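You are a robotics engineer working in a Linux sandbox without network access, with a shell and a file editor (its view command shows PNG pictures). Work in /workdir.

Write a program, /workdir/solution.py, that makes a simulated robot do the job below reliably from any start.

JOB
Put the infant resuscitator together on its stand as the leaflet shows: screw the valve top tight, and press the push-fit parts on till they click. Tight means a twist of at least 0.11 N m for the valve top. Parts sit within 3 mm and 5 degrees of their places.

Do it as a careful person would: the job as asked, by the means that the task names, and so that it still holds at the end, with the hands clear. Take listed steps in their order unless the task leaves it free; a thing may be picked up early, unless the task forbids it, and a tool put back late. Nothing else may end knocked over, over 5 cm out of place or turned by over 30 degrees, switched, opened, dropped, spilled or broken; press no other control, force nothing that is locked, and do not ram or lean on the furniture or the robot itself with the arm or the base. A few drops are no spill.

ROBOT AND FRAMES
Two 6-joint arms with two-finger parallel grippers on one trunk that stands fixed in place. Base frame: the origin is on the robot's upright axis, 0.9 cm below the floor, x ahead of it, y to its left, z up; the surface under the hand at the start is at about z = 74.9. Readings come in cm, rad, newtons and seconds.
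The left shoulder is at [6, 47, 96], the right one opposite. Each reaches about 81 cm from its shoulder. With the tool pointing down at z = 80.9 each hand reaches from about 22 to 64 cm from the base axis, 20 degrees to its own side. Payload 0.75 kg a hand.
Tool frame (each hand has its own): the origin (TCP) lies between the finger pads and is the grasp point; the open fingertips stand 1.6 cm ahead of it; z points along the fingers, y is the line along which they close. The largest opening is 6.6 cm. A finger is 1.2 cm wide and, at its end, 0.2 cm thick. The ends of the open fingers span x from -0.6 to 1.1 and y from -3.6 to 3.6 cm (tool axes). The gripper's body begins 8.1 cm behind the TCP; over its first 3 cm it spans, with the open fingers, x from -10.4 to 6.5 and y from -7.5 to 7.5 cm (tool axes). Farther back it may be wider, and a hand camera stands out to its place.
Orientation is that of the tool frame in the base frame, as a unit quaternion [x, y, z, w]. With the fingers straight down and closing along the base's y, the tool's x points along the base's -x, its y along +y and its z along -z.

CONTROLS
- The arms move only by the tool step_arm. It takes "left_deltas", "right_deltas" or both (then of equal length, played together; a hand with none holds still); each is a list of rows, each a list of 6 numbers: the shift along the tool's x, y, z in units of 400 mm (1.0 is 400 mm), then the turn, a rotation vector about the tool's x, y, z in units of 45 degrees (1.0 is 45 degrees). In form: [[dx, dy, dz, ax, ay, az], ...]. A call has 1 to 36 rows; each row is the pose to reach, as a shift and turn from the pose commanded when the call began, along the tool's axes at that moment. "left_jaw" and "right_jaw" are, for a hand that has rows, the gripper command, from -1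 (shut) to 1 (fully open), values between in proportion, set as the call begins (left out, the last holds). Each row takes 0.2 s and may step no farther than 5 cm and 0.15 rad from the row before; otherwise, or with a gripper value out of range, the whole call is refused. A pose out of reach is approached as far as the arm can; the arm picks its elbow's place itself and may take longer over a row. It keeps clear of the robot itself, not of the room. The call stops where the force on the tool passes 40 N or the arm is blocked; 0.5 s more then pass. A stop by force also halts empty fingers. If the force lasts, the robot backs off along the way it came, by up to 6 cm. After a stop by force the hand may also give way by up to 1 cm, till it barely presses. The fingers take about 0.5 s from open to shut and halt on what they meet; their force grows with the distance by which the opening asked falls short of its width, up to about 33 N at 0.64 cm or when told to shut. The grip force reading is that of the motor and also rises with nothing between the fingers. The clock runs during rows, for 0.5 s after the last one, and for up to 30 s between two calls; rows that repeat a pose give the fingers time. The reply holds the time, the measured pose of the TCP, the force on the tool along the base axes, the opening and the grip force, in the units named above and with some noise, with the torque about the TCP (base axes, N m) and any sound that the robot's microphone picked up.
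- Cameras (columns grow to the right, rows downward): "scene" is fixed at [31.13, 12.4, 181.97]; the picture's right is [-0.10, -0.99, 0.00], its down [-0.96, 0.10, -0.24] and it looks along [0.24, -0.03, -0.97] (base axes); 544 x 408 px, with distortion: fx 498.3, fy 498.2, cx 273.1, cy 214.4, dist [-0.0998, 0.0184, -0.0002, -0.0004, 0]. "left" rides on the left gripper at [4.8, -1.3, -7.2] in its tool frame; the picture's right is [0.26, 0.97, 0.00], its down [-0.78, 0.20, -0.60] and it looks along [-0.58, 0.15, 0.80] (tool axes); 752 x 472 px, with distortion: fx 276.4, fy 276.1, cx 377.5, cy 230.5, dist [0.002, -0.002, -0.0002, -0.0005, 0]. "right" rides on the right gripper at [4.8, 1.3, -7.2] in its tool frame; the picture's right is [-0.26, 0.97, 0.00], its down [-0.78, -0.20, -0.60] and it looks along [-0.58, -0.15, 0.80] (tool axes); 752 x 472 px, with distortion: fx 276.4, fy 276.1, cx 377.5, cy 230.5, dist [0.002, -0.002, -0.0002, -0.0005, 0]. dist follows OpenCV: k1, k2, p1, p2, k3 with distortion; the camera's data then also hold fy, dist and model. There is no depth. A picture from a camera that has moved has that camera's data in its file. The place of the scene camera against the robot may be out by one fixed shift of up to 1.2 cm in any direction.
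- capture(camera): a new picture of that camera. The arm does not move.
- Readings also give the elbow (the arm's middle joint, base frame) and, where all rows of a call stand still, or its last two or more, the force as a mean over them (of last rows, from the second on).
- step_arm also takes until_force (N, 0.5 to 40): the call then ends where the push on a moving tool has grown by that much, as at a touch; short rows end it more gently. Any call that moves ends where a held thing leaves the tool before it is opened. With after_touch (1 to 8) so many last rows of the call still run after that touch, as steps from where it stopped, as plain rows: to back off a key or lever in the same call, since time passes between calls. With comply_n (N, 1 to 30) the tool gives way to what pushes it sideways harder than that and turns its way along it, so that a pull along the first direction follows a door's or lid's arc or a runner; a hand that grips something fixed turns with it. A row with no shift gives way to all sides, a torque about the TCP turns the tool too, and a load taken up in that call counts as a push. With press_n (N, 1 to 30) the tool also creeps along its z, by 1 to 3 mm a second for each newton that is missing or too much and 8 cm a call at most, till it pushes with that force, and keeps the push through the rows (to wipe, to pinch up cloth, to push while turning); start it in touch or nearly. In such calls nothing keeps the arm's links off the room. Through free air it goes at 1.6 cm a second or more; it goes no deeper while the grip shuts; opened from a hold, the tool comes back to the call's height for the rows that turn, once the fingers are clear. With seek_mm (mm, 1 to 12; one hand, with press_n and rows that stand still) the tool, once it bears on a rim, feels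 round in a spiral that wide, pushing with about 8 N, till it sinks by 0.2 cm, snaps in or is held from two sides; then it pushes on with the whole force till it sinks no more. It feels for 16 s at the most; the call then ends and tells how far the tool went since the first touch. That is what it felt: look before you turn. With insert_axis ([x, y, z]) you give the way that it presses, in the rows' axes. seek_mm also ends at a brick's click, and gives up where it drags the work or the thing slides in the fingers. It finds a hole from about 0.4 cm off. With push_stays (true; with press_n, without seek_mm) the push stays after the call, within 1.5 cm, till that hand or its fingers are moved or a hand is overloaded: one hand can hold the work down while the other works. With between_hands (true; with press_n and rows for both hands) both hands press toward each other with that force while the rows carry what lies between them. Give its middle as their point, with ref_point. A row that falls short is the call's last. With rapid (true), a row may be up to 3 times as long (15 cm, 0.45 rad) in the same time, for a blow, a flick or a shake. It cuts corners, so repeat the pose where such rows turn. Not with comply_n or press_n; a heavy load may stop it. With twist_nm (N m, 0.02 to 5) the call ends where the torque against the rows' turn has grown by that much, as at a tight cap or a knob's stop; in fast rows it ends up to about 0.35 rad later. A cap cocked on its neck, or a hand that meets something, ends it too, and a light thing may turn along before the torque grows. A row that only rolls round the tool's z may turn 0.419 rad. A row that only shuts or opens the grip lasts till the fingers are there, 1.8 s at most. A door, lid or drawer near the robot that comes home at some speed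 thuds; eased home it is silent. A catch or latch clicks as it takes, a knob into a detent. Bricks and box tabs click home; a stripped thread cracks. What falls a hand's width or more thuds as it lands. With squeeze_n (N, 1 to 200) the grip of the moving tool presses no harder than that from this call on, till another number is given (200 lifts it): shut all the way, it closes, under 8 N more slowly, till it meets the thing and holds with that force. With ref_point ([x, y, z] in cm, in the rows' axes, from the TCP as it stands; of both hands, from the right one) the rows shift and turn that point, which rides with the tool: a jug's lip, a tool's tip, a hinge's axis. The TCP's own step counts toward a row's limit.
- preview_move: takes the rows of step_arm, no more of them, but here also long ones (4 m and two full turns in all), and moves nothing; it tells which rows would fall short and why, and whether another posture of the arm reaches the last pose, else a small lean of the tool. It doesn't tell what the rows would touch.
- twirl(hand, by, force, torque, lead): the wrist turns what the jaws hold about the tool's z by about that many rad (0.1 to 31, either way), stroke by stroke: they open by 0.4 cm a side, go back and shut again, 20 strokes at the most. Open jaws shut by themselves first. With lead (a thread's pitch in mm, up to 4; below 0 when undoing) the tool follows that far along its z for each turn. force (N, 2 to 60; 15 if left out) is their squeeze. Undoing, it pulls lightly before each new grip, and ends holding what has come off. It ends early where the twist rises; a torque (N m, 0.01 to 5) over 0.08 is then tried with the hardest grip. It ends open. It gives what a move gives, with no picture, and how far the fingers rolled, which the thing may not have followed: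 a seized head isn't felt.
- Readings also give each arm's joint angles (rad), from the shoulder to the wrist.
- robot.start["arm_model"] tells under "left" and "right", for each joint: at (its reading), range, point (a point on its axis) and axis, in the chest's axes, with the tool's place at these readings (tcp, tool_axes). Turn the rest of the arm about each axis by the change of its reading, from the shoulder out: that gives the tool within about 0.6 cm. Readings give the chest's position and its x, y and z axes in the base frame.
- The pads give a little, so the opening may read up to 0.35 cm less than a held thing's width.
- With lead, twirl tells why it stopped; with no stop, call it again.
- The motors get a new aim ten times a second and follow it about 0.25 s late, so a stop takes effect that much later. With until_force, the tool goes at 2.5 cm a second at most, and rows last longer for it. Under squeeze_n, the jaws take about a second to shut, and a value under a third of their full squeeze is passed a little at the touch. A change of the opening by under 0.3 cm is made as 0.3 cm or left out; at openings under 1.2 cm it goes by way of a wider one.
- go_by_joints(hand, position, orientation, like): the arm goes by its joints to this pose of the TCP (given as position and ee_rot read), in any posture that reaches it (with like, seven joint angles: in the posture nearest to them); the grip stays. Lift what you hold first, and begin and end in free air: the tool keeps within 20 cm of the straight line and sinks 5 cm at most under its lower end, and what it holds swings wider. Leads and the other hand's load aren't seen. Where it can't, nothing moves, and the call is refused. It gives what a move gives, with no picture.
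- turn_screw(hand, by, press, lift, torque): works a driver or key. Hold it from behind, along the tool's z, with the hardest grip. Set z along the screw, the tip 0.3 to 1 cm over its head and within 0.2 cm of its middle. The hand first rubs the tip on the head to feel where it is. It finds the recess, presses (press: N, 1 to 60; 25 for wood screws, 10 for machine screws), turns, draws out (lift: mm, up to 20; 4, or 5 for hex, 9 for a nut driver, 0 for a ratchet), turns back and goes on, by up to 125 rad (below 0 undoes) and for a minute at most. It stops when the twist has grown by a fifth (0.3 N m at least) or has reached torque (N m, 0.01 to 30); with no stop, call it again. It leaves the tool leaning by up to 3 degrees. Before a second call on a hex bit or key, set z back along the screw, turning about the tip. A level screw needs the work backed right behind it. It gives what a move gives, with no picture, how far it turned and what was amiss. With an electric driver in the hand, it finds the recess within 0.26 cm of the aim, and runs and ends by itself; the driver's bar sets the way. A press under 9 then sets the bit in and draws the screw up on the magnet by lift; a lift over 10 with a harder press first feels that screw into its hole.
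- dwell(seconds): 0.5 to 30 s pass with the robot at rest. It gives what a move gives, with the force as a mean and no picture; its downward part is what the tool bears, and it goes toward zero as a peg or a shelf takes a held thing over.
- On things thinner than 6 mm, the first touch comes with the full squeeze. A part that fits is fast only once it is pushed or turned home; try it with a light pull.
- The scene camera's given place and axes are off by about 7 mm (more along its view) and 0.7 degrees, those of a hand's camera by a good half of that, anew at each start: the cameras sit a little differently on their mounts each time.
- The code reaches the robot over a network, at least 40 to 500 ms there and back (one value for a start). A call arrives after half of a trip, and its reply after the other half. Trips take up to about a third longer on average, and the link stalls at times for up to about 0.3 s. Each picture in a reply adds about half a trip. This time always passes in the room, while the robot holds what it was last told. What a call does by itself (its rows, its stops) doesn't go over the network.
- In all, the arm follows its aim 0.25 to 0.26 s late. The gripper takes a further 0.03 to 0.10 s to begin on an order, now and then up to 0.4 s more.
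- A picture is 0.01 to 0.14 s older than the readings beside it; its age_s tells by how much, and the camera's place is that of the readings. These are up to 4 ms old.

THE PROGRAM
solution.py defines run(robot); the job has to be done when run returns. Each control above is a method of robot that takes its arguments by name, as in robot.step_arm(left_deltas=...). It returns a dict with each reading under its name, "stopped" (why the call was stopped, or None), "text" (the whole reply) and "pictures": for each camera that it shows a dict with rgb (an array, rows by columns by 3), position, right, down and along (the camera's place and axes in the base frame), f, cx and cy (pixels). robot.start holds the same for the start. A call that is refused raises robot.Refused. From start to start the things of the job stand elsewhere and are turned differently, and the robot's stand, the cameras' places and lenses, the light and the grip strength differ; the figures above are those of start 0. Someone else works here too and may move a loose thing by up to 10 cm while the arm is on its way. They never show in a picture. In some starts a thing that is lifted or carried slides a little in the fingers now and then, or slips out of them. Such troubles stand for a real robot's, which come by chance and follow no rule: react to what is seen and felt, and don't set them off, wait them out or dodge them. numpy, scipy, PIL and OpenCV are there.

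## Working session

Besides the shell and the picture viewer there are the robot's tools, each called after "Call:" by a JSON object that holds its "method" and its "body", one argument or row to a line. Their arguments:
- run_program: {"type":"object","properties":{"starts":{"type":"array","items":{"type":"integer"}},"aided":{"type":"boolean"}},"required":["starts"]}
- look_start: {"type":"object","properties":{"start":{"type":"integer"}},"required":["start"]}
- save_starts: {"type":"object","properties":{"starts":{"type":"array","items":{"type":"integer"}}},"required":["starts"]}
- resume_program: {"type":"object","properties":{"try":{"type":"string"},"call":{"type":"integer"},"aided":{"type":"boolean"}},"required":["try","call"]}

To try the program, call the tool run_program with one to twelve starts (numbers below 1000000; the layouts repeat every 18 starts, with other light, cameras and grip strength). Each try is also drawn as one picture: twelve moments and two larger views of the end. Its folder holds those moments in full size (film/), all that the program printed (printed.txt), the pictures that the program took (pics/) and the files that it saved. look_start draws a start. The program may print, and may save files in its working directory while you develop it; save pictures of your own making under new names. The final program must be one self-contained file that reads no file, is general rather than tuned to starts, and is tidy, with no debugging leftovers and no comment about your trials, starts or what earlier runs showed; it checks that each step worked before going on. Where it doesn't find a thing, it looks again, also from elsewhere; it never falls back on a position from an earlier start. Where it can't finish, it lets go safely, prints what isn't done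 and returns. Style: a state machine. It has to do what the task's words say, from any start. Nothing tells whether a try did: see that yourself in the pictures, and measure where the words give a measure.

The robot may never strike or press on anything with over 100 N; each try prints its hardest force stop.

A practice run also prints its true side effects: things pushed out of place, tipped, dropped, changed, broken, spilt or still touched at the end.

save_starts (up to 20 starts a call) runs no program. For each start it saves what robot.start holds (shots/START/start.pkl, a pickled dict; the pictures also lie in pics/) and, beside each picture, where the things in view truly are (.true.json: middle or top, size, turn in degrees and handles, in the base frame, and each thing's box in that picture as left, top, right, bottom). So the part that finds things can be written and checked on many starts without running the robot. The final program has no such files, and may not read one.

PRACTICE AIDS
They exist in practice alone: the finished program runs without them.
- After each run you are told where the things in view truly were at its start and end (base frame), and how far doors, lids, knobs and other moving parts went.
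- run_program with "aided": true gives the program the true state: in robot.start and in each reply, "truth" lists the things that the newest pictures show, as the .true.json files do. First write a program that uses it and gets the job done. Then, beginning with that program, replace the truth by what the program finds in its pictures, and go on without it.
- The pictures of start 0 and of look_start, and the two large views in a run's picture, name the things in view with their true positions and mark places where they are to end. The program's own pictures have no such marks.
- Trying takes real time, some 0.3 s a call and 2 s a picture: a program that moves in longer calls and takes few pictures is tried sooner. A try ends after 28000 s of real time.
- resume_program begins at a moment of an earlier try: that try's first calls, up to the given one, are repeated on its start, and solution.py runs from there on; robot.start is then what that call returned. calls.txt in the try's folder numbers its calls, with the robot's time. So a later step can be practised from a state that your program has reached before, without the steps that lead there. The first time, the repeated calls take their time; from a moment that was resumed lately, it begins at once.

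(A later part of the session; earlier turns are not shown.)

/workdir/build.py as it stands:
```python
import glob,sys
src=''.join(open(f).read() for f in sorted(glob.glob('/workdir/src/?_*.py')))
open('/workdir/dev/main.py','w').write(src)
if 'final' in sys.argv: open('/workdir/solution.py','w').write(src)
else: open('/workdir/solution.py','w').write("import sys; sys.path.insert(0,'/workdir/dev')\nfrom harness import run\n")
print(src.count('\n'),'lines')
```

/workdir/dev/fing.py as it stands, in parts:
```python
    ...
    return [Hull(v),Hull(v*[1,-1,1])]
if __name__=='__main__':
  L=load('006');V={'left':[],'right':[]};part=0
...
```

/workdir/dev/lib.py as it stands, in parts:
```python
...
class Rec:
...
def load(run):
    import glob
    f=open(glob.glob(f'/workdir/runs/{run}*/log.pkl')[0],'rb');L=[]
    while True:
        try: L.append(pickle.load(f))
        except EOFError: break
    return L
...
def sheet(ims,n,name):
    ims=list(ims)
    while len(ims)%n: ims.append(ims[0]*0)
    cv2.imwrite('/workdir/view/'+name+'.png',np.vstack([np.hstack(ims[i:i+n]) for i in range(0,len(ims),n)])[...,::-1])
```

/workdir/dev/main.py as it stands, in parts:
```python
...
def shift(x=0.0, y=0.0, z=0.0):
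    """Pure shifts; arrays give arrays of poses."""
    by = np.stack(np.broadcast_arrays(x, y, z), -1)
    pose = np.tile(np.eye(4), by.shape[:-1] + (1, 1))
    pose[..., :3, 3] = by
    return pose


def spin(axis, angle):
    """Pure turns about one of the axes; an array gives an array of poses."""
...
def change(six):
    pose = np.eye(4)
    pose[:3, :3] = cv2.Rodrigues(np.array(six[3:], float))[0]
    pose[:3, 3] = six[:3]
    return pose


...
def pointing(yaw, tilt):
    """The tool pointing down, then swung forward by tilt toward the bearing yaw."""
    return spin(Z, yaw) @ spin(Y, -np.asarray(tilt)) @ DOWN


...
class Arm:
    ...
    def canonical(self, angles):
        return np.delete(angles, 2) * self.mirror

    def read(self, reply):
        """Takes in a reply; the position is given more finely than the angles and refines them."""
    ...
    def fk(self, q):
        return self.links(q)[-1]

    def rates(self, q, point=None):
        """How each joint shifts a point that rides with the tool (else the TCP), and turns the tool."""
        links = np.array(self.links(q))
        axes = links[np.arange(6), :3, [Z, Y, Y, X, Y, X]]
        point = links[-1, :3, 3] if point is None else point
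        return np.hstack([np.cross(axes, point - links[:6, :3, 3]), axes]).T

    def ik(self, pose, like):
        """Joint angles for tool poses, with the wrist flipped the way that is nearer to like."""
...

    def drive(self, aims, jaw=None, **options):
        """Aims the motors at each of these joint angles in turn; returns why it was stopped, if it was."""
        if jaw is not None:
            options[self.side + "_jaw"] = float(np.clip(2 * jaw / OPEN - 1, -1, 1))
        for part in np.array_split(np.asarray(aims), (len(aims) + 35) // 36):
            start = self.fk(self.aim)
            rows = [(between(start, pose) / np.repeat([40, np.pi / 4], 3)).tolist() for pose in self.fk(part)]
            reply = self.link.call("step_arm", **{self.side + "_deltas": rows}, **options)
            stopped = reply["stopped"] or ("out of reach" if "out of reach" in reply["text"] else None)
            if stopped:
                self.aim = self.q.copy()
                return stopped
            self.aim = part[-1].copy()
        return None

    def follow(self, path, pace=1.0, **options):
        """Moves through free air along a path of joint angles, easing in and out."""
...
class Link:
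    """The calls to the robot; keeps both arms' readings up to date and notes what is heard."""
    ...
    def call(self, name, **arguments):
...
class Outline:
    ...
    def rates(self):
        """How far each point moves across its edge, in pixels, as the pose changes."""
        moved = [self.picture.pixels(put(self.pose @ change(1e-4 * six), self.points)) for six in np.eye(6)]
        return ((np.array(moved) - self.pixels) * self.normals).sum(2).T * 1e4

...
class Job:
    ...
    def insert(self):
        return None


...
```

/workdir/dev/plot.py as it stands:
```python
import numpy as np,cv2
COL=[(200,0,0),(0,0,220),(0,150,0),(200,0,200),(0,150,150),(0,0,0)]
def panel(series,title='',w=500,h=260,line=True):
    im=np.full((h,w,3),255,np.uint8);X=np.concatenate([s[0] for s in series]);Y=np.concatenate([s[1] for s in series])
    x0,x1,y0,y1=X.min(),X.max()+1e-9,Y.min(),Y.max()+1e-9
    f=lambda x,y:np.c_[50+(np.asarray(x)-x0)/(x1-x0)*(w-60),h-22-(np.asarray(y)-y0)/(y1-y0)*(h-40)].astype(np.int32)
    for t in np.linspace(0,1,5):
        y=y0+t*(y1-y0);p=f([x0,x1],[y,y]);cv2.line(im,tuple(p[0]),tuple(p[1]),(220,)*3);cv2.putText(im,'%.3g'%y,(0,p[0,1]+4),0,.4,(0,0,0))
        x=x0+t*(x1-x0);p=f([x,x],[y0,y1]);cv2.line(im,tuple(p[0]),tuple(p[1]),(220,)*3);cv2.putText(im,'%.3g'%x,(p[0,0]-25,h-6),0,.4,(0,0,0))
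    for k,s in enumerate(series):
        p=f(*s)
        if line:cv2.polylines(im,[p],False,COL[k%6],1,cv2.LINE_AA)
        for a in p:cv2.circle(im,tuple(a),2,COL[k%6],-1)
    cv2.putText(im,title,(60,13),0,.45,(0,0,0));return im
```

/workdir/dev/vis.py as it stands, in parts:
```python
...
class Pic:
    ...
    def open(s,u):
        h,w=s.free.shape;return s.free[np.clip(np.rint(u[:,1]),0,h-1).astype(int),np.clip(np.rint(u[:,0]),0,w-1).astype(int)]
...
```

View /workdir/view/a.png

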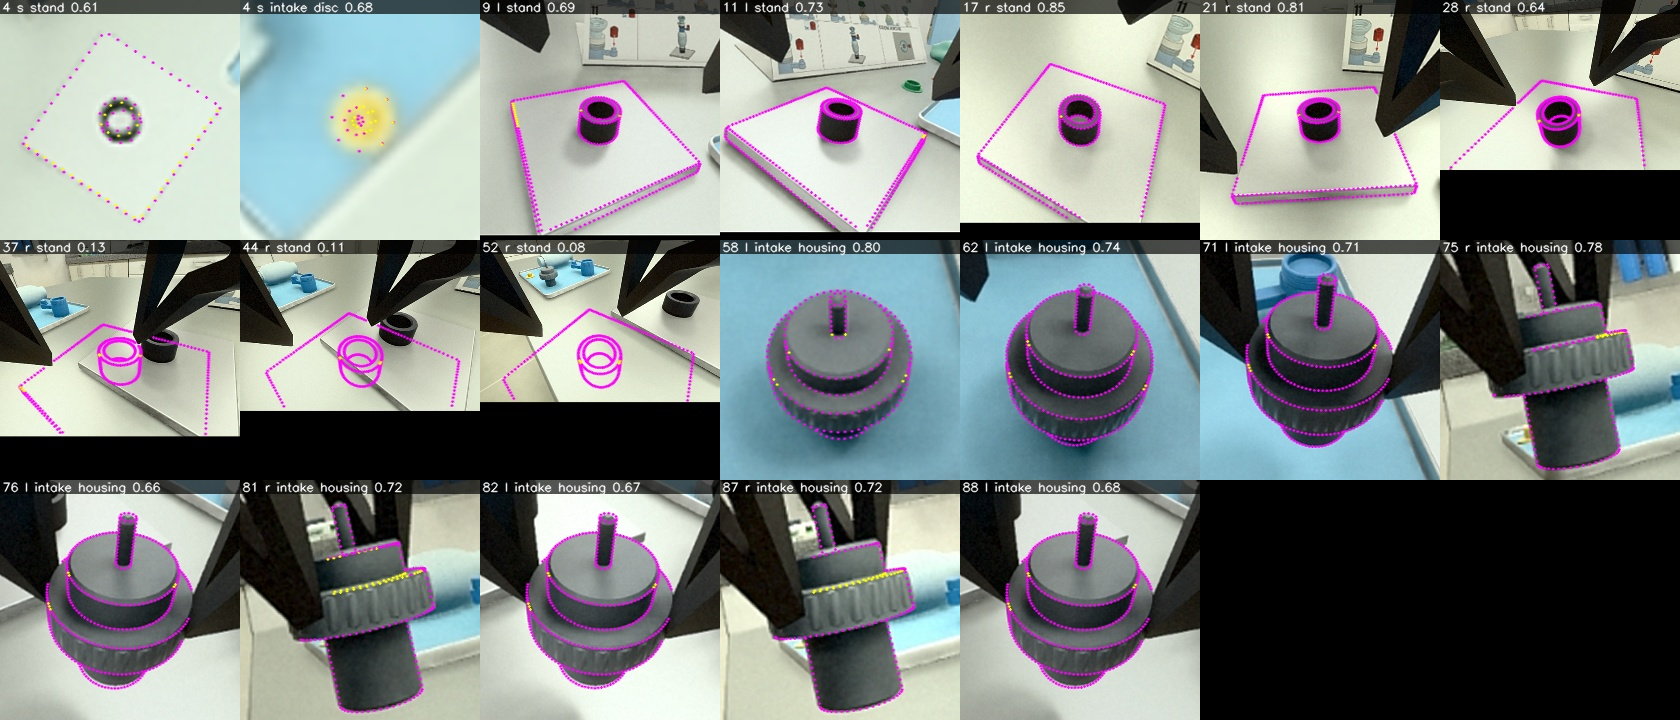

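```bash
cd /workdir/dev && cat > lag.py <<'E'
import sys
from lib import load
from main import *
def aims(run,side,aim0=None):
    L=load(run)
    class R: start=L[0][3]
    k=Link(R);a=k.arms[side=='right'];out=[]
    for n,name,kw,o in L:
        if name!='step_arm':continue
        q0=a.q;a.read(o)
        if side+'_deltas' in kw:
            T=a.fk(a.aim);A=[a.aim]
            for r in kw[side+'_deltas']:A.append(a.ik(T@change(np.array(r)*np.repeat([40,np.pi/4],3)),A[-1]))
            a.aim=a.q if o['stopped'] else A[-1];out.append((n,np.array(A),q0,a.q,o))
    return out
if __name__=='__main__':
    np.set_printoptions(precision=0,suppress=True,linewidth=200,formatter={'float':lambda x:'%5.0f'%x})
    for n,A,q0,q,o in aims(sys.argv[1],sys.argv[2]):print('%3d %2d'%(n,len(A)-1),'daim',1000*(A[-1]-A[0]),'dq',1000*(q-q0),'lag',1000*(A[-1]-q))
E
python lag.py 007 left; python lag.py 007 right | head -14; cat fric.py
```

```text
  1 26 daim [  508  -494   562     0  -221   506] dq [  510  -482   561   -10  -225   511] lag [   -2   -13     1    10     4    -6]
  2 25 daim [  458  -430   501    -0  -195   455] dq [  469  -435   505   -11  -192   461] lag [  -13    -7    -3    21     1   -12]
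  5 27 daim [ -473   590  -512    20  -238   -41] dq [ -481   573  -502    28  -239   -46] lag [   -6     9   -14    13     2    -7]
  6 26 daim [ -440   527  -465    30  -215   -45] dq [ -441   523  -464    42  -209   -54] lag [   -4    13   -14     2    -3     2]
  8  8 daim [  -20    72   -13    54  -120  -271] dq [  -21    77   -19    52  -116  -267] lag [   -4     8    -8     4    -6    -2]
 10 28 daim [  250   -30   199  -880  -154  1302] dq [  241     4   178  -864  -155  1283] lag [    6   -26    13   -13    -5    17]
 12 30 daim [ -229   -61  -352   749   515 -1109] dq [ -220   -60  -335   733   512 -1087] lag [   -4   -27    -4     4    -1    -5]
 14 28 daim [  487  -563   604   -34   101    57] dq [  485  -575   597   -42    98    57] lag [   -2   -15     4    12     2    -5]
 15 27 daim [  437  -529   540   -17    92    36] dq [  449  -535   546   -26    89    51] lag [  -13    -9    -2    21     5   -20]
 57 33 daim [ -643   803  -295    14  -235   -53] dq [ -652   790  -293    26  -228   -63] lag [   -4     5    -4     9    -3   -10]
 59  9 daim [   55    27    65   -46  -378   155] dq [   49    28    51   -43  -377   154] lag [    3     4    10     6    -4    -9]
 61  8 daim [   -8    58    24    11   -78   -13] dq [   -1    62    17    -0   -75    -2] lag [   -4    -0    17    18    -7   -20]
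 63 11 daim [   -0    40    15     6   -55    -5] dq [   -2    39    16    12   -53   -11] lag [   -3     1    15    12    -9   -14]
 64  3 daim [    7    -0     1   -25    -2    29] dq [    0     0     2   -19    -3    27] lag [    5     0    14     6    -8   -12]
 65  7 daim [   -0    -1   -19    24     0   -28] dq [    2     1   -10    16    -0   -21] lag [    3    -2     4    14    -7   -18]
 66  4 daim [   -7   -10    20     1     0    -3] dq [   -3    -0     4     8     3   -13] lag [   -2   -11    20     7   -10    -8]
 68 12 daim [    0    -0     0    -0    -0     0] dq [   -0    -0     3     4    -0     0] lag [   -1   -11    17     3   -10    -8]
 69  5 daim [    0     0     0     0     0    -0] dq [   -1     0     0    -2     0    -3] lag [   -0   -11    17     5   -10    -5]
 70 11 daim [    0  -102   -44    14   140   -19] dq [    1   -87   -25     3   131    -7] lag [   -2   -26    -2    16    -1   -17]
 72 21 daim [ -432   283  -472    11   222   -56] dq [ -428   253  -466    24   220   -63] lag [   -5     4    -8     2    -0   -10]
 77 17 daim [   -2   -21    70   -30   -76    36] dq [   -5     3    49   -23   -65    30] lag [   -3   -21    14    -5   -11    -4]
 78  7 daim [    8    -0   -26    26    -2   -25] dq [    5    -0   -16    11    -4   -11] lag [    0   -20     4    10   -10   -18]
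 79  7 daim [   -8    -8    23   -21     1    -5] dq [   -4    -0    14   -11    -3   -14] lag [   -4   -28    13    -0    -6    -9]
 80  6 daim [    1    -7   -16    19     9    30] dq [   -0    -7     2    19     3    23] lag [   -3   -28    -5    -1     1    -2]
 83  7 daim [    7    36    -1   -20   -16   -23] dq [    3     5    -4   -17   -10   -16] lag [    1     2    -2    -4    -5    -9]
 84  4 daim [   -8    -0    -0    11    11    24] dq [   -2     3    -6     5    11    21] lag [   -4    -1     4     2    -5    -6]
 85  6 daim [    0   -30    15    -9   -11   -23] dq [   -2     0     6    -9    -9   -17] lag [   -2   -31    13     2    -6   -11]
 86  5 daim [    8    -0   -16     9    11    -2] dq [    5    -7     1     9     7    -2] lag [    0   -24    -4     2    -2   -11]
  3 30 daim [ -698  -440   521   -10  -355  -695] dq [ -705  -435   520     5  -356  -701] lag [    6    -6     1   -15     1     6]
 16 33 daim [  690   709  -390   -44  -482   110] dq [  695   699  -389   -61  -467   116] lag [    0     5    -0     2   -14    -0]
 18 24 daim [ -290   277  -171   362   204 -1039] dq [ -288   279  -171   366   193 -1038] lag [   -2     2    -1    -2    -3    -1]
 20 27 daim [  336    66   -85  -428   -49  1653] dq [  332    68   -89  -431   -43  1648] lag [    2     1     3     1    -9     4]
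 22 15 daim [ -133   116  -255   173    54  -620] dq [ -131   119  -262   177    57  -611] lag [   -1    -2    10    -3   -12    -5]
 24 24 daim [ -334  -613   467     6   174   -21] dq [ -335  -592   463     8   164   -26] lag [    1   -24    14    -5    -2     1]
 25 23 daim [ -300  -545   426     4   153   -20] dq [ -306  -564   441     9   146   -28] lag [    7    -4    -1   -11     6     9]
 26 24 daim [  303   636  -435    30  -296   -63] dq [  302   625  -427    31  -282   -61] lag [    7     6    -9   -12    -8     7]
 27 24 daim [  292   601  -421    20  -266   -49] dq [  297   603  -429     6  -268   -37] lag [    2     4    -0     2    -6    -5]
 29  8 daim [   -0    72     4     4   -75    -8] dq [    0    72    -3    10   -71   -14] lag [    2     4     7    -3    -9     1]
 31  5 daim [    0    -0     0     0    -0    -0] dq [   -1     0    -0    -0    -0    -4] lag [    2     4     7    -3    -9     5]
 32 19 daim [  224  -179   317  -124  -162   266] dq [  115  -142   314  -139  -169   271] lag [  112   -34    10    12    -2    -0]
 33 18 daim [  230   -94   191  -242   -67   433] dq [  191   -51    84   -77   -34   147] lag [  151   -77   117  -154   -35   285]
 34  3 daim [    3    -1     1    -1    -3     1] dq [    2     0     0    -2    -0     3] lag [    1    -1     1     1    -3    -2]
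from lib import *
from plot import *
L=load('005');h='right';K=Kin(L[0][3]['arm_model'][h],np.array([0,0,96.]));Q=[];QC=[];N=[];TAU=[]
for n,name,kw,o in L:
    if name=='note' and kw.get('hand')==h:cmd=kw
    if (name=='step_arm' and h+'_deltas' in kw or name=='dwell') and n<273:
        q=joints(o,h);Q.append(q);QC.append(K.ik(cmd['p'],cmd['R'],q)[0]);N.append(n);J=K.fk(q,True)[2];TAU.append(J.T@np.r_[np.array(o[h+'_ft_force'])/100,o[h+'_torque']])
Q,QC,N,TAU=map(np.array,(Q,QC,N,TAU));ims=[];f=(N>=194)&(N<270);E=(QC-Q)*1000
for i in range(6):
    ims.append(panel([(N[f],(QC[f,i]-QC[f,i][0])*1000),(N[f],(Q[f,i]-QC[f,i][0])*1000)],f'j{i} cmd red, read blue mrad',h=200))
    ims.append(panel([(np.clip(np.diff(Q[:,i]),-.05,.05),E[1:,i])],'err vs move',line=False,h=200))
    ims.append(panel([(E[:,i],TAU[:,i])],'J^T F vs err',line=False,h=200));print(i,np.polyfit(E[:,i]/1000,TAU[:,i],1))
sheet(ims,3,'a')
```

```bash
cd /workdir && python - <<'E'
s=open('/workdir/src/c_arm.py').read()
s=s.replace('''    def drive(self, aims''','''    def anchor(self):
        """Makes the pose that rows count from a known one, by going to where the tool is."""
        pose = self.fk(self.q)
        aim = self.q.copy()
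        self.link.call("go_by_joints", hand=self.side, position=pose[:3, 3].tolist(),
                       orientation=Rotation.from_matrix(pose[:3, :3]).as_quat().tolist(),
                       like=np.insert(aim * self.mirror, 2, 0).tolist())
        self.aim = aim

    def drive(self, aims''')
open('/workdir/src/c_arm.py','w').write(s)
E
python build.py; cat > solution.py <<'E'
import sys; sys.path.insert(0,'/workdir/dev')
from main import *
import lib
def run(robot):
    f=open('log.txt','w');np.set_printoptions(linewidth=200,formatter={'float':lambda x:'%5.1f'%x})
    k=Link(lib.Rec(robot));rng=np.random.default_rng(0);hw=np.array([4,14,8,8,4,4])/1e3
    for a,z,t in ((k.arms[0],84,.3),(k.arms[1],96,.3)):
        q0=a.q;a.anchor();print('anchor moved',1e3*(a.q-q0),file=f);sg=1 if a.side=='right' else -1
        P=shift(*a.shoulder[:2])@spin(Z,sg*(.5 if sg<0 else 1.))@shift(58,0,z)@pointing(0,t);q=a.ik(P,a.q);a.follow([q])
        s=np.sign(a.ik(shift(z=-1)@P,q)-q+1e-6);print(q,1e3*(a.ik(shift(z=-1)@P,q)-q),file=f)
        for back,n in ((12,1),(12,3),(12,8),(5,1),(5,4),(25,8)):
            E=[]
            for i in range(7):
                tq=q+rng.uniform(-4,4,6)/1e3;b=tq-s*(2*hw+back/1e3)
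                a.drive([b,b]+list(np.linspace(tq-s*back/1e3,tq,n+1)[1:])+[tq]);E.append(1e3*(tq-a.q))
            print('back',back,n,np.mean(E,0),np.std(E,0),file=f)
        for st in (1,2,4,8,16):
            E=[]
            for i in range(7):
                a.drive([a.aim+s*st/1e3]*2);E.append(1e3*(a.aim-a.q))
            print('step',st,np.mean(E,0),np.std(E,0),file=f)
            if st<3:print(np.array(E).T,file=f)
            a.drive(np.linspace(a.aim,q-s*.04,4));a.drive(np.linspace(a.aim,q,4))
        for n in (10,24):
            E=[]
            for i in range(7):
                tq=q+rng.uniform(-4,4,6)/1e3
                a.drive([tq+s*hw*amp*(-1)**j for j,amp in enumerate(np.linspace(3,0,n))]);E.append(1e3*(tq-a.q))
            print('dither',n,np.mean(E,0),np.std(E,0),file=f)
        E=[]
        for i in range(5):a.drive([a.aim]*10);E.append(1e3*(a.aim-a.q))
        print(np.array(E).T,file=f)
E
```

```text
1348 lines
```

Call:
{"method": "run_program", "body": {
  "starts": [17],
  "aided": true
}}

```text
start 17: the program crashed; ended at 73 s after 38 calls; force stops 0; side effects: none; picture: runs/008_start17/film.png
truly, at the start (base frame, cm): resuscitator stand middle [57.4, -11.7, 75.0], turned -92.0 degrees; intake housing middle [46.4, 19.3, 77.0], turned -8.0 degrees; intake disc middle [47.1, 30.8, 74.6], turned 102.0 degrees; lip valve middle [52.9, -44.0, 74.5], turned -44.0 degrees; membrane ring middle [55.8, -33.9, 73.7], turned -116.0 degrees; resuscitator bag middle [58.4, 30.5, 77.1], turned -98.0 degrees; valve body middle [56.8, 17.1, 76.0], turned 93.0 degrees; valve top middle [34.3, -31.1, 76.5], turned -97.0 degrees; exhaust diverter middle [40.3, -24.1, 74.8], turned 81.0 degrees; face mask middle [41.5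, -37.4, 76.0], turned -45.0 degrees; pressure limiter middle [39.8, -30.1, 75.0], turned 20.0 degrees; valve parts tray middle [39.8, -31.8, 73.9], turned -97.0 degrees; bag parts tray middle [54.6, 24.0, 73.9], turned -103.0 degrees
truly, at the end (base frame, cm): resuscitator stand middle [57.4, -11.7, 75.0], turned -92.0 degrees; intake housing middle [46.4, 19.3, 77.0], turned -8.0 degrees; intake disc middle [47.1, 30.8, 74.6], turned 102.0 degrees; lip valve middle [52.9, -44.0, 74.5], turned -44.0 degrees; membrane ring middle [55.8, -33.9, 73.7], turned -116.0 degrees; resuscitator bag middle [58.4, 30.5, 77.1], turned -98.0 degrees; valve body middle [56.8, 17.1, 76.0], turned 93.0 degrees; valve top middle [34.3, -31.1, 76.5], turned -97.0 degrees; exhaust diverter middle [40.3, -24.1, 74.8], turned 81.0 degrees; face mask middle [41.5, -37.4, 76.0], turned -45.0 degrees; pressure limiter middle [39.8, -30.1, 75.0], turned 20.0 degrees; bag parts tray middle [54.6, 24.0, 73.9], turned -103.0 degrees; valve parts tray middle [39.8, -31.8, 73.9], turned -97.0 degrees
Traceback (most recent call last):
  File "/workdir/dev/main.py", line 476, in call
    self.reply = getattr(self.robot, name)(**arguments)
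                 ~~~~~~~~~~~~~~~~~~~~~~~~~^^^^^^^^^^^^^
  File "/workdir/dev/lib.py", line 25, in call
    o=fn(**kw);s._log(name,kw,o);return o
Refused: row 1 steps farther than a row can; nothing moved

The above exception was the direct cause of the following exception:

Traceback (most recent call last):
  File "solution.py", line 15, in run
    a.drive([b,b]+list(np.linspace(tq-s*back/1e3,tq,n+1)[1:])+[tq]);E.append(1e3*(tq-a.q))
    ~~~~~~~^^^^^^^^^^^^^^^^^^^^^^^^^^^^^^^^^^^^^^^^^^^^^^^^^^^^^^^^
  File "/workdir/dev/main.py", line 431, in drive
    reply = self.link.call("step_arm", **{self.side + "_deltas": rows}, **options)
  File "/workdir/dev/main.py", line 478, in call
    raise Trouble(f"{name} was refused: {refusal}") from refusal
main.Trouble: step_arm was refused: row 1 steps farther than a row can; nothing moved
```

```bash
cd /workdir && cat runs/008*/log.txt
```

```text
anchor moved [ -0.0   6.5   2.8  -0.0  -3.5   0.4]
[ -0.5   0.7   1.2  -0.0   0.9   0.0] [  0.0  14.8   8.3  -0.0 -23.1   0.0]
back 12 1 [  0.2  -7.5  -1.9   4.4  -2.3  -0.6] [  1.9   2.4   6.2   3.0   4.6   2.7]
back 12 3 [  3.6  -8.6   1.3   2.7  -4.5   1.8] [  1.0   2.5   4.7   1.4   3.6   1.8]
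back 12 8 [  2.3  -8.9  -1.0   4.6  -6.2  -1.7] [  0.9   1.1   2.3   1.1   1.6   2.7]
back 5 1 [  1.3 -10.3  -2.5   3.0  -2.5  -2.3] [  1.4   1.8   2.5   2.4   3.2   1.8]
back 5 4 [  3.1  -9.7  -4.3   4.8  -0.6  -1.0] [  0.8   1.7   1.1   0.9   2.3   2.0]
```

```bash
cd /workdir && cat > solution.py <<'E'
import sys; sys.path.insert(0,'/workdir/dev')
from main import *
import lib
def run(robot):
    f=open('log.txt','w');np.set_printoptions(linewidth=200,formatter={'float':lambda x:'%5.1f'%x})
    k=Link(lib.Rec(robot));rng=np.random.default_rng(0);hw=np.array([4,14,8,8,4,4])/1e3
    for a,z,t in ((k.arms[0],84,.3),(k.arms[1],96,.3)):
        q0=a.q;a.anchor();sg=1 if a.side=='right' else -1
        P=shift(*a.shoulder[:2])@spin(Z,sg*(.5 if sg<0 else 1.))@shift(58,0,z)@pointing(0,t);q=a.ik(P,a.q);a.follow([q])
        s=np.sign(a.ik(shift(z=-1)@P,q)-q+1e-6)
        for st in (1,2,4,8):
            a.drive(np.linspace(a.aim,q-s*.05,8));a.drive(np.linspace(a.aim,q-s*.01,8))
            E=[]
            for i in range(14 if st<3 else 7):
                a.drive([a.aim+s*st/1e3]*2);E.append(1e3*(a.aim-a.q))
            print('step',st,np.mean(E,0),np.std(E,0),file=f)
            if st<3:print(np.array(E).T,file=f)
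        for rate in (1,2,4,8):
            E=[]
            for i in range(7):
                tq=q+rng.uniform(-4,4,6)/1e3;b=tq-s*(2*hw+.016)
                a.drive(list(np.linspace(a.aim,b,5)[1:])+[b]+list(np.linspace(b,tq-s*.016,4)[1:])+list(np.linspace(tq-s*.016,tq,16//rate+1)[1:])+[tq]);E.append(1e3*(tq-a.q))
            print('ramp',rate,np.mean(E,0),np.std(E,0),file=f)
        for n,rep in ((12,1),(30,1),(16,2)):
            E=[]
            for i in range(7):
                tq=q+rng.uniform(-4,4,6)/1e3
                a.drive([tq+s*hw*amp*(-1)**j for j,amp in enumerate(np.linspace(1.7,.3,n)) for _ in range(rep)]+[tq]);E.append(1e3*(tq-a.q))
            print('dither',n,rep,np.mean(E,0),np.std(E,0),file=f)
        E=[]
        for i in range(4):a.drive([a.aim]*10);E.append(1e3*(a.aim-a.q))
        print(np.ptp(E,axis=0),file=f)
E
```

```text
(no output)
```

Call:
{"method": "run_program", "body": {
  "starts": [17],
  "aided": true
}}

```text
start 17: the program ran to its end; ended at 612 s after 210 calls; force stops 0; side effects: none; picture: runs/009_start17/film.png
truly, at the start (base frame, cm): resuscitator stand middle [57.4, -11.7, 75.0], turned -92.0 degrees; intake housing middle [46.4, 19.3, 77.0], turned -8.0 degrees; intake disc middle [47.1, 30.8, 74.6], turned 102.0 degrees; lip valve middle [52.9, -44.0, 74.5], turned -44.0 degrees; membrane ring middle [55.8, -33.9, 73.7], turned -116.0 degrees; resuscitator bag middle [58.4, 30.5, 77.1], turned -98.0 degrees; valve body middle [56.8, 17.1, 76.0], turned 93.0 degrees; valve top middle [34.3, -31.1, 76.5], turned -97.0 degrees; exhaust diverter middle [40.3, -24.1, 74.8], turned 81.0 degrees; face mask middle [41.5, -37.4, 76.0], turned -45.0 degrees; pressure limiter middle [39.8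, -30.1, 75.0], turned 20.0 degrees; valve parts tray middle [39.8, -31.8, 73.9], turned -97.0 degrees; bag parts tray middle [54.6, 24.0, 73.9], turned -103.0 degrees
truly, at the end (base frame, cm): resuscitator stand middle [57.4, -11.7, 75.0], turned -92.0 degrees; intake housing middle [46.4, 19.3, 77.0], turned -8.0 degrees; intake disc middle [47.1, 30.8, 74.6], turned 102.0 degrees; lip valve middle [52.9, -44.0, 74.5], turned -44.0 degrees; membrane ring middle [55.8, -33.9, 73.7], turned -116.0 degrees; resuscitator bag middle [58.4, 30.5, 77.1], turned -98.0 degrees; valve body middle [56.8, 17.1, 76.0], turned 93.0 degrees; valve top middle [34.3, -31.1, 76.5], turned -97.0 degrees; exhaust diverter middle [40.3, -24.1, 74.8], turned 81.0 degrees; face mask middle [41.5, -37.4, 76.0], turned -45.0 degrees; pressure limiter middle [39.8, -30.1, 75.0], turned 20.0 degrees; bag parts tray middle [54.6, 24.0, 73.9], turned -103.0 degrees; valve parts tray middle [39.8, -31.8, 73.9], turned -97.0 degrees
```

```bash
cd /workdir && cat runs/009*/log.txt
```

```text
step 1 [  2.4  -7.0  -2.3   3.7  -4.0   0.3] [  1.1   2.2   3.5   3.9   3.8   2.1]
[[  1.9   0.5   1.5   2.6   3.3   0.4   1.4   2.0   2.9   3.6   4.2   2.7   2.6   3.6]
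 [ -4.5  -7.2  -6.2  -8.6 -11.1 -10.1  -9.0  -8.6  -7.6  -6.1  -5.1  -4.3  -3.4  -5.9]
 [ -2.5  -1.8  -0.8  -1.7  -0.7   0.3   1.0   2.4   1.9  -1.3  -5.3  -5.5  -8.5  -9.3]
 [  8.0   9.1  10.1   4.2   5.1   6.1   7.1  -2.0  -1.0  -0.1   1.1   1.9   3.3  -0.8]
 [ -2.7  -1.7  -2.7  -7.9  -8.7  -9.7  -8.9  -5.4  -5.1  -3.1  -0.4   0.6   3.6  -3.4]
 [ -2.0  -3.0  -2.0  -1.0   0.0  -2.0  -1.0   1.0   2.0   3.0   4.0   2.0   1.0   2.0]]
step 2 [  2.5  -5.8  -4.7   6.6  -3.9  -0.6] [  0.9   1.8   2.3   1.8   2.4   1.9]
[[  3.6   2.1   1.7   2.4   2.9   1.5   1.2   2.3   3.4   3.9   2.6   1.6   3.6   1.6]
 [ -2.6  -3.9  -2.8  -7.4  -4.9  -6.2  -5.5  -7.1  -6.7  -8.5  -6.6  -4.9  -8.3  -6.4]
 [ -7.8  -6.6  -8.4  -6.8  -5.0  -4.4  -3.4  -3.8  -1.6  -1.1  -1.5  -6.5  -5.0  -3.1]
 [  4.2   6.0   5.9   3.1   5.0   7.1   9.1   6.1   7.8   5.0   7.3   9.2   7.2   9.2]
 [ -3.6  -1.7   1.5  -4.6  -7.0  -4.4  -3.8  -5.8  -3.7  -7.6  -4.7   0.4  -4.8  -4.9]
 [  4.0  -1.0  -2.0   0.0   2.0  -1.0  -3.0  -1.0  -1.0   1.0   0.0  -3.0  -1.0  -3.0]]
step 4 [  3.5  -5.7  -1.6   3.0  -4.7   1.3] [  1.5   2.4   4.5   3.7   3.9   2.2]
step 8 [  2.8  -7.4   0.5   4.3  -5.2   0.1] [  1.5   2.3   4.2   3.4   3.3   3.0]
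ramp 1 [  1.7  -7.3  -4.1   5.3  -2.5  -2.6] [  0.6   1.5   2.8   2.0   3.9   1.7]
ramp 2 [  2.9  -5.4  -4.9   4.8  -1.9  -1.4] [  0.9   1.3   2.2   2.4   2.4   2.6]
ramp 4 [  2.1  -6.8  -3.5   5.5  -2.8  -1.4] [  1.5   1.4   2.2   2.4   2.2   4.2]
ramp 8 [  1.6  -5.6  -4.7   3.8  -2.4  -0.5] [  1.3   2.2   2.9   3.1   3.9   3.3]
dither 12 1 [ -0.1 -20.2 -10.7   0.1  -0.7  -1.9] [  0.7   2.3   3.9   3.7   3.6   4.7]
dither 30 1 [  0.5 -20.3 -11.7   0.3  -1.5  -3.3] [  0.5   2.5   2.4   2.1   3.5   2.5]
dither 16 2 [  0.7 -22.9  -9.1  -0.3   0.6  -1.6] [  0.9   2.9   0.9   2.0   1.6   2.6]
[  0.0   0.0   0.0   0.0   0.0   0.0]
step 1 [  0.7  -8.9  -0.3   4.0  -6.1   3.9] [  0.5   1.9   2.1   0.9   1.3   1.8]
[[  1.0   0.8   1.4   1.2  -0.0   0.9   0.6   0.2   0.4   0.6   1.6   0.2   0.9   0.2]
 [-10.2  -9.2 -12.2 -11.2  -9.7 -10.7  -9.8  -8.9  -7.9  -8.3  -7.5  -6.7  -5.7  -6.3]
 [ -0.5   0.3   1.1   2.1  -0.1   0.7   0.5   1.4   2.3  -0.6   0.5  -3.8  -4.7  -3.5]
 [  3.0   3.9   2.8   4.1   4.0   3.0   4.3   5.1   3.7   3.2   4.2   4.1   5.0   6.1]
 [ -4.5  -5.7  -6.8  -7.9  -5.4  -6.1  -7.3  -8.1  -7.2  -6.6  -6.4  -3.5  -4.5  -5.5]
 [  1.0   1.0   2.0   3.0   2.0   3.0   4.0   5.0   4.0   5.0   6.0   5.0   6.0   7.0]]
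step 2 [  0.1  -6.9  -3.7   5.5  -5.0   1.3] [  1.2   2.1   2.6   1.7   1.9   3.1]
[[  0.4  -0.5  -2.6  -0.5  -1.4  -1.4   0.1   1.5   0.4   0.4   2.4   1.4   0.2   0.3]
 [ -6.8 -11.1  -8.8  -7.9  -6.3  -4.4  -2.7  -6.9  -4.3  -8.7  -8.3  -6.5  -6.6  -8.0]
 [ -3.7  -1.5  -2.3  -0.6   1.4  -1.6  -6.5  -5.0  -9.0  -7.0  -5.2  -3.6  -3.0  -4.2]
 [  5.7   6.2   7.8   6.8   7.3   7.2   6.0   4.2   5.8   6.8   1.7   3.5   4.1   4.1]
 [ -3.9  -7.5  -4.6  -6.7  -8.6  -5.6  -3.3  -5.7  -1.9  -4.0  -6.3  -6.5  -2.9  -2.3]
 [ -1.0   1.0  -2.0  -0.0   2.0   2.0   4.0   6.0   5.0   7.0  -0.0  -2.0  -3.0  -1.0]]
step 4 [  1.0  -7.2  -5.3   2.3  -1.3   3.9] [  1.5   2.4   3.4   2.8   2.3   1.6]
step 8 [  0.5  -5.6  -3.7   1.8  -4.3   3.7] [  1.6   1.4   2.3   2.7   2.7   2.7]
ramp 1 [ -0.6  -7.2  -4.3   4.4  -5.0   1.1] [  0.9   2.1   2.6   1.8   2.9   1.6]
ramp 2 [ -0.6  -5.1  -6.1   4.3  -4.3   1.8] [  1.3   2.0   3.1   2.4   2.7   2.4]
ramp 4 [  0.3  -7.1  -4.6   4.3  -4.8   1.7] [  1.9   2.7   3.0   2.8   2.9   3.3]
ramp 8 [ -1.0  -6.1  -3.4   2.8  -4.5   0.1] [  1.0   3.9   6.2   2.1   4.6   1.8]
dither 12 1 [ -1.0 -21.5 -10.8  -0.4  -1.2   2.2] [  0.8   3.3   5.4   1.6   3.3   1.7]
dither 30 1 [ -1.0 -24.0  -9.0  -0.3  -1.5   1.7] [  0.7   2.8   3.5   1.4   3.8   1.7]
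dither 16 2 [ -1.3 -20.5 -12.0   0.7  -2.4   0.8] [  1.6   4.0   5.6   1.6   4.0   1.8]
[  0.0   0.0   0.0   0.0   0.0   0.0]
```

```bash
cd /workdir/dev && cat plot.py | head -5; cat > lag2.py <<'E'
from lib import load,sheet
from plot import panel
from main import *
L=load('009')
class R: start=L[0][3]
k=Link(R);ims=[[] for i in range(6)]
for a in k.arms:
    D=[]
    for n,name,kw,o in L:
        if name=='go_by_joints' and kw['hand']==a.side: a.aim=a.canonical(kw['like']);a.read(o);print(a.q-a.aim,[l for l in o['text'].split('\n') if not l.startswith(('left_','right_'))])
        if name=='step_arm' and a.side+'_deltas' in kw:
            q0=a.q;a.read(o);T=a.fk(a.aim)
            for r in kw[a.side+'_deltas']:a.aim=a.ik(T@change(np.array(r)*np.repeat([40,np.pi/4],3)),a.aim)
            if len(kw[a.side+'_deltas'])!=8:D.append(np.r_[a.q,a.aim-a.q,a.rates(a.q).T@np.r_[np.array(o.get(a.side+'_mean force',o[a.side+'_ft_force']))/100,o[a.side+'_torque']]])
    D=np.array(D)[1:71]
    for j in range(6):
        ims[j].append(panel([(1e3*(D[:,j]-D[0,j]),1e3*D[:,6+j])],f'j{j} lag vs q',line=False,h=190,w=600));ims[j].append(panel([(D[:,12+j],1e3*D[:,6+j])],'lag vs tau',line=False,h=190,w=300))
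sheet(sum(ims,[]),4,'a')
E
python lag2.py
```

```text
import numpy as np,cv2
COL=[(200,0,0),(0,0,220),(0,150,0),(200,0,200),(0,150,150),(0,0,0)]
def panel(series,title='',w=500,h=260,line=True):
    im=np.full((h,w,3),255,np.uint8);X=np.concatenate([s[0] for s in series]);Y=np.concatenate([s[1] for s in series])
    x0,x1,y0,y1=X.min(),X.max()+1e-9,Y.min(),Y.max()+1e-9
[-0.    0.01  0.   -0.   -0.    0.  ] ['time_s: 0.8', 'chest position: [-0.0, -0.0, 95.99]', 'chest axes: [[1.0, 0.0, 0.0], [0.0, 1.0, 0.0], [0.0, 0.0, 1.0]]']
[0. 0. 0. 0. 0. 0.] ['time_s: 306.7', 'chest position: [-0.0, -0.0, 95.99]', 'chest axes: [[1.0, 0.0, 0.0], [0.0, 1.0, 0.0], [0.0, 0.0, 1.0]]']
```

View /workdir/view/a.png

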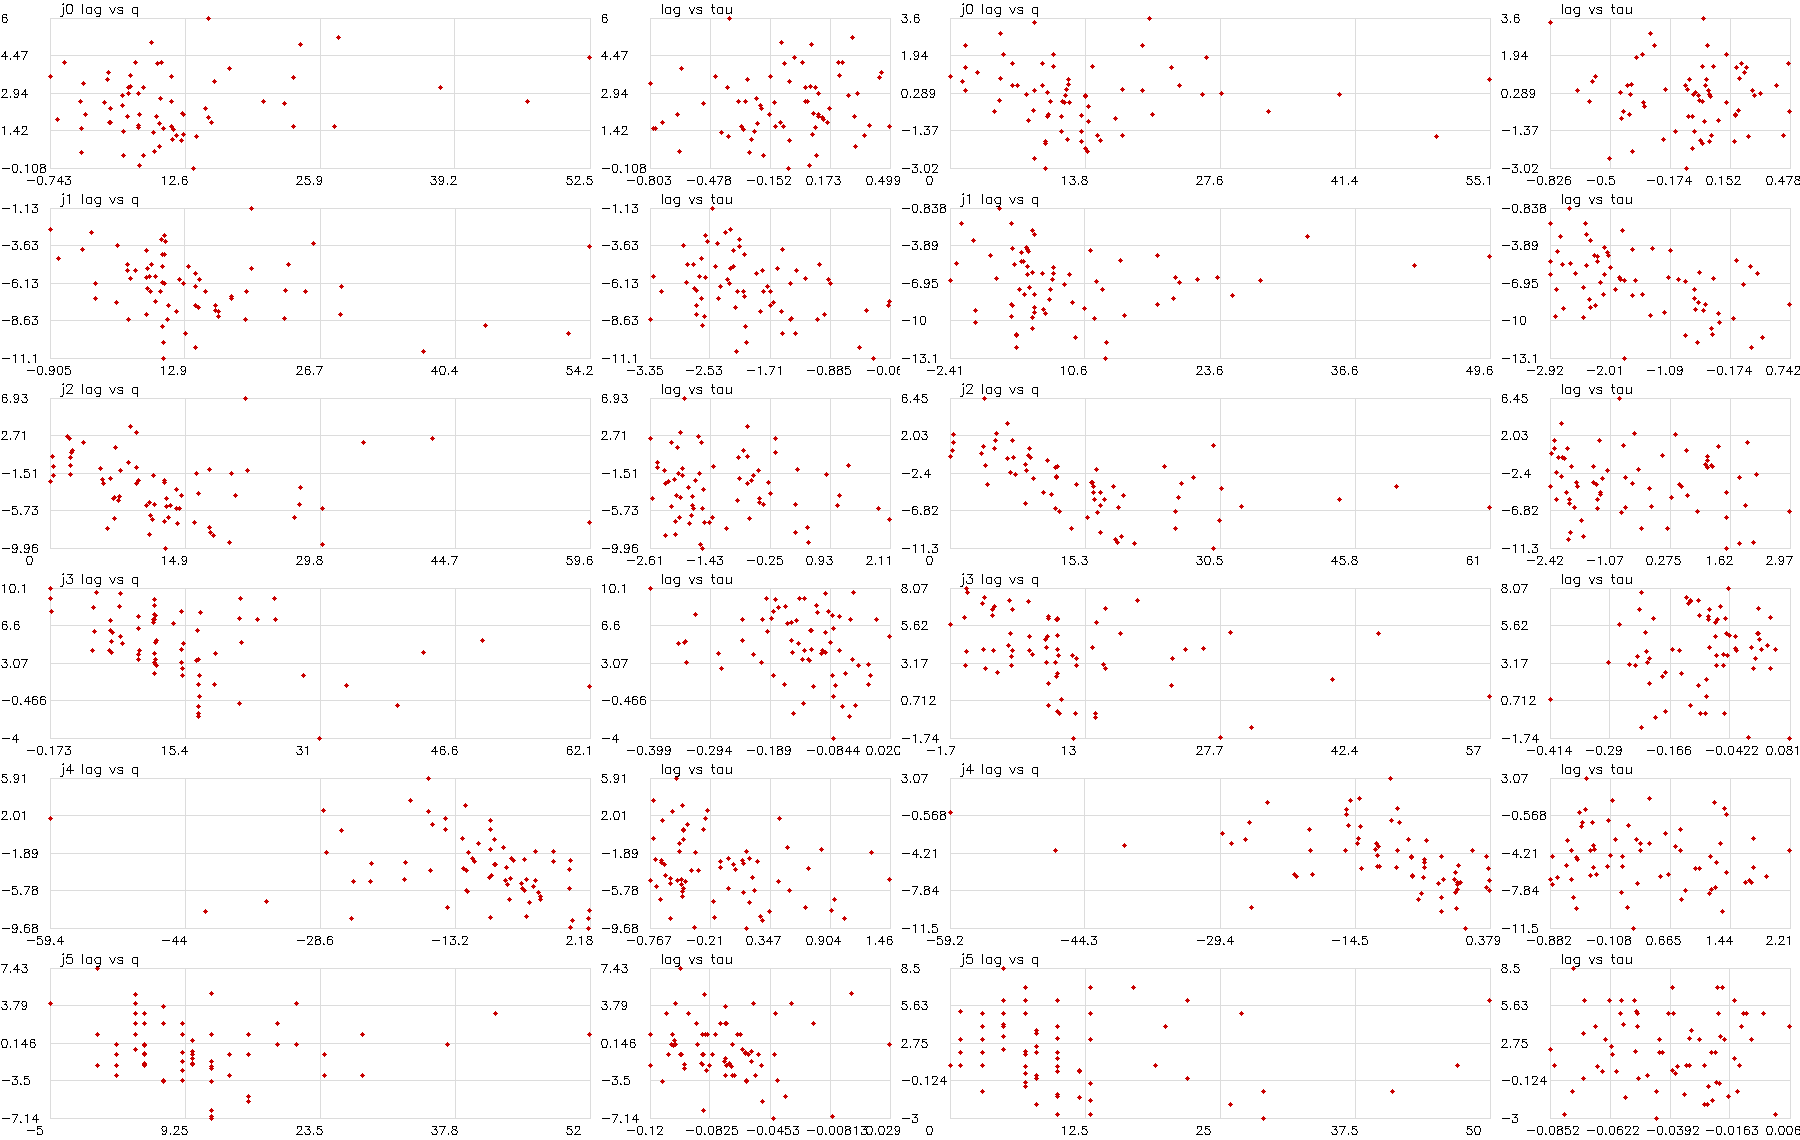

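```bash
cd /workdir/dev && cat >> lag2.py <<'E'
np.set_printoptions(linewidth=220,formatter={'float':lambda x:'%5.1f'%x})
J=a.rates(D[0,:6]);B=spin(Z,D[0,0])[:3,:3];J=np.vstack([B.T@J[:3]*10,B.T@J[3:]*1000])
E=D[:,6:12]@J.T;print(E.mean(0),E.std(0));print(E[:28].T)
for s in (.5,1,1.5):
    E2=(D[:,6:12]+s*D[:,12:]/STIFFNESS*100)@J.T;print(s,E2.mean(0),E2.std(0))
print((D[:28,12:]/STIFFNESS*1e5).T);print(1e3*(D[:28,:6]-D[0,:6]).T)
print([np.array(o['right_mean force']) for n,name,kw,o in L[-4:]])
E
python lag2.py | tail -24
```

```text
[0. 0. 0. 0. 0. 0.] ['time_s: 306.7', 'chest position: [-0.0, -0.0, 95.99]', 'chest axes: [[1.0, 0.0, 0.0], [0.0, 1.0, 0.0], [0.0, 0.0, 1.0]]']
[  1.6   0.8   5.6   4.6 -15.2  -2.2] [  0.5   0.7   1.1   2.3   2.8   2.2]
[[  0.9   1.0   1.1   1.0   1.0   1.0   1.3   1.2   0.9   1.4   1.1   1.4   1.8   1.8   1.5   1.7   1.3   1.4   1.3   1.4   2.0   2.1   2.2   2.2   2.3   2.0   1.2   1.3]
 [  1.2   1.2   1.3   1.4   0.7   1.1   1.2   1.1   0.9   1.0   1.7   0.9   1.4   1.2   1.3   0.9  -0.0   1.0   0.6   0.5   1.2   1.6   1.3   1.5   1.7   1.5   0.9   0.9]
 [  6.3   5.5   7.1   6.2   6.0   6.3   5.9   5.1   4.2   5.4   4.5   5.4   5.2   5.2   5.5   7.4   6.1   5.2   3.6   3.4   4.1   6.1   5.8   7.8   7.0   5.4   5.1   6.2]
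 [  3.3   4.2   3.4   4.9   4.6   3.8   5.5   6.5   4.9   4.7   5.9   5.5   6.7   8.1   5.4   6.4   7.2   6.8   7.9   7.8   7.2   5.9   7.3   8.8   1.7   2.9   3.2   3.8]
 [-15.2 -14.6 -17.9 -17.0 -15.2 -16.1 -16.7 -15.6 -12.8 -15.5 -13.4 -14.0 -14.9 -15.4 -14.4 -20.1 -15.6 -15.2 -13.4 -11.6 -12.5 -17.7 -15.3 -19.8 -19.7 -16.6 -12.5 -14.5]
 [ -0.1  -0.3  -0.6  -1.8  -2.1  -2.1  -3.4  -4.7  -3.6  -4.3  -4.3  -4.8  -5.1  -6.8   1.1  -1.7  -1.1  -0.8  -3.6  -3.7  -4.0  -4.5  -4.7  -6.6   2.4   3.2   2.9   1.0]]
0.5 [  1.6   0.4   7.4   3.5 -17.7  -1.1] [  1.1   1.3   1.5   2.5   6.0   2.8]
1 [  1.6   0.1   9.3   2.5 -20.2   0.1] [  2.3   2.3   3.6   2.9  13.5   4.2]
1.5 [  1.5  -0.3  11.2   1.4 -22.7   1.3] [  3.4   3.4   5.8   3.3  21.1   5.8]
[[ -7.2  -7.4   2.4   2.9  -0.2   2.5   5.0  -0.6   0.4  -5.1   2.7   3.5   0.3  -0.2  -8.5   6.0  -6.3   2.5  -0.5  -1.8   0.6   0.8  -1.0   3.5   0.3   3.0  -4.8   4.0]
 [ -1.2  -2.1   0.6  -3.1 -10.1  -1.6  -8.6  -8.2  -5.4  -8.3 -10.1  -3.4  -7.1  -7.5  -6.4  -1.6  -8.0  -7.5 -10.4 -10.0  -6.5  -3.1  -3.9   2.7  -2.6  -6.6  -6.6  -5.9]
 [  4.5   2.6   8.1   1.6  -9.6   5.5  -9.3  -5.2  -2.1  -8.9  -8.1   1.9  -5.2  -5.7  -5.5   4.9  -9.1  -8.6  -9.3  -7.7  -2.9   2.6   0.9  11.9   1.2  -2.3  -2.9  -0.8]
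 [ -2.6  -2.4   0.1   0.2  -0.3  -0.6   0.4  -0.6  -0.6  -2.4   0.0   0.6  -0.5  -0.6  -3.0   0.5  -2.5  -0.7  -1.2  -1.4  -1.0  -1.0  -0.8   0.2  -1.2   0.1  -1.8  -0.4]
 [  8.4   7.1  12.0   6.1  -4.8   9.9  -6.1   0.3   1.8  -5.6  -2.6   5.3  -0.8  -1.0  -2.6   8.9  -6.1  -6.3  -4.1  -2.3   2.0   7.5   5.7  15.8   4.6   3.8   1.7   4.3]
 [ -2.7  -2.2  -3.5  -0.7  -1.9  -3.6  -4.3  -0.8   0.6  -3.3  -4.4  -0.9  -1.2  -3.2  -1.1  -6.9  -2.2  -4.3  -3.6  -1.8  -1.0  -5.2  -1.7  -1.6  -6.0  -2.1  -3.7  -3.7]]
[[  0.0   1.2   1.6   2.8   5.1   5.1   6.4   7.8   8.6   9.4   9.4  11.8  12.1  13.8   1.6   4.5   8.6   8.5  11.4  13.4  13.9  14.6  17.6  19.6  19.6  22.6  25.8  27.7]
 [  0.0   0.0   4.0   4.0   3.5   5.5   5.6   5.7   5.7   7.1   7.3   7.5   7.5   9.1  -2.4   3.9   3.6   4.7   5.1   5.2   5.5  11.7  11.1  17.6  19.1  19.3  21.5  24.8]
 [  0.0   0.2   0.4   0.4   3.6   3.8   5.1   5.1   5.2   9.1   9.0  14.3  16.2  16.0   4.3   4.0   6.8   7.1   7.1  12.2  19.0  19.6  25.5  25.5  25.8  26.1  27.5  30.7]
 [  0.0   0.1   2.2   1.9   3.0   5.0   4.7   4.9   7.3   8.8   8.8   9.9  10.0   9.9  -1.7  -0.2   0.2   3.2   4.7   6.8  10.0  13.9  14.2  15.3  22.3  22.5  23.9  25.9]
 [  0.0   0.2   0.3   0.4  -3.1  -3.4  -3.2  -3.4  -5.3  -6.9  -8.1 -12.0 -12.0 -12.0  -1.6   0.0  -4.9  -4.8  -4.9  -9.9 -14.2 -13.8 -19.6 -19.5 -19.2 -21.0 -26.6 -29.2]
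 [  0.0   1.0   1.0   1.0   3.0   3.0   3.0   3.0   5.0   5.0   5.0   7.0   7.0   7.0   3.0   3.0   8.0   8.0   8.0  10.0  10.0  10.0  13.0  13.0  22.0  26.0  29.0  29.0]]
[array([ -2.5,  -3.6,  -2.5]), array([ -2.3,  -3.6,  -2.8]), array([ -2.4,  -3.4,  -2.7]), array([ -2.3,  -3.5,  -2.6])]
```

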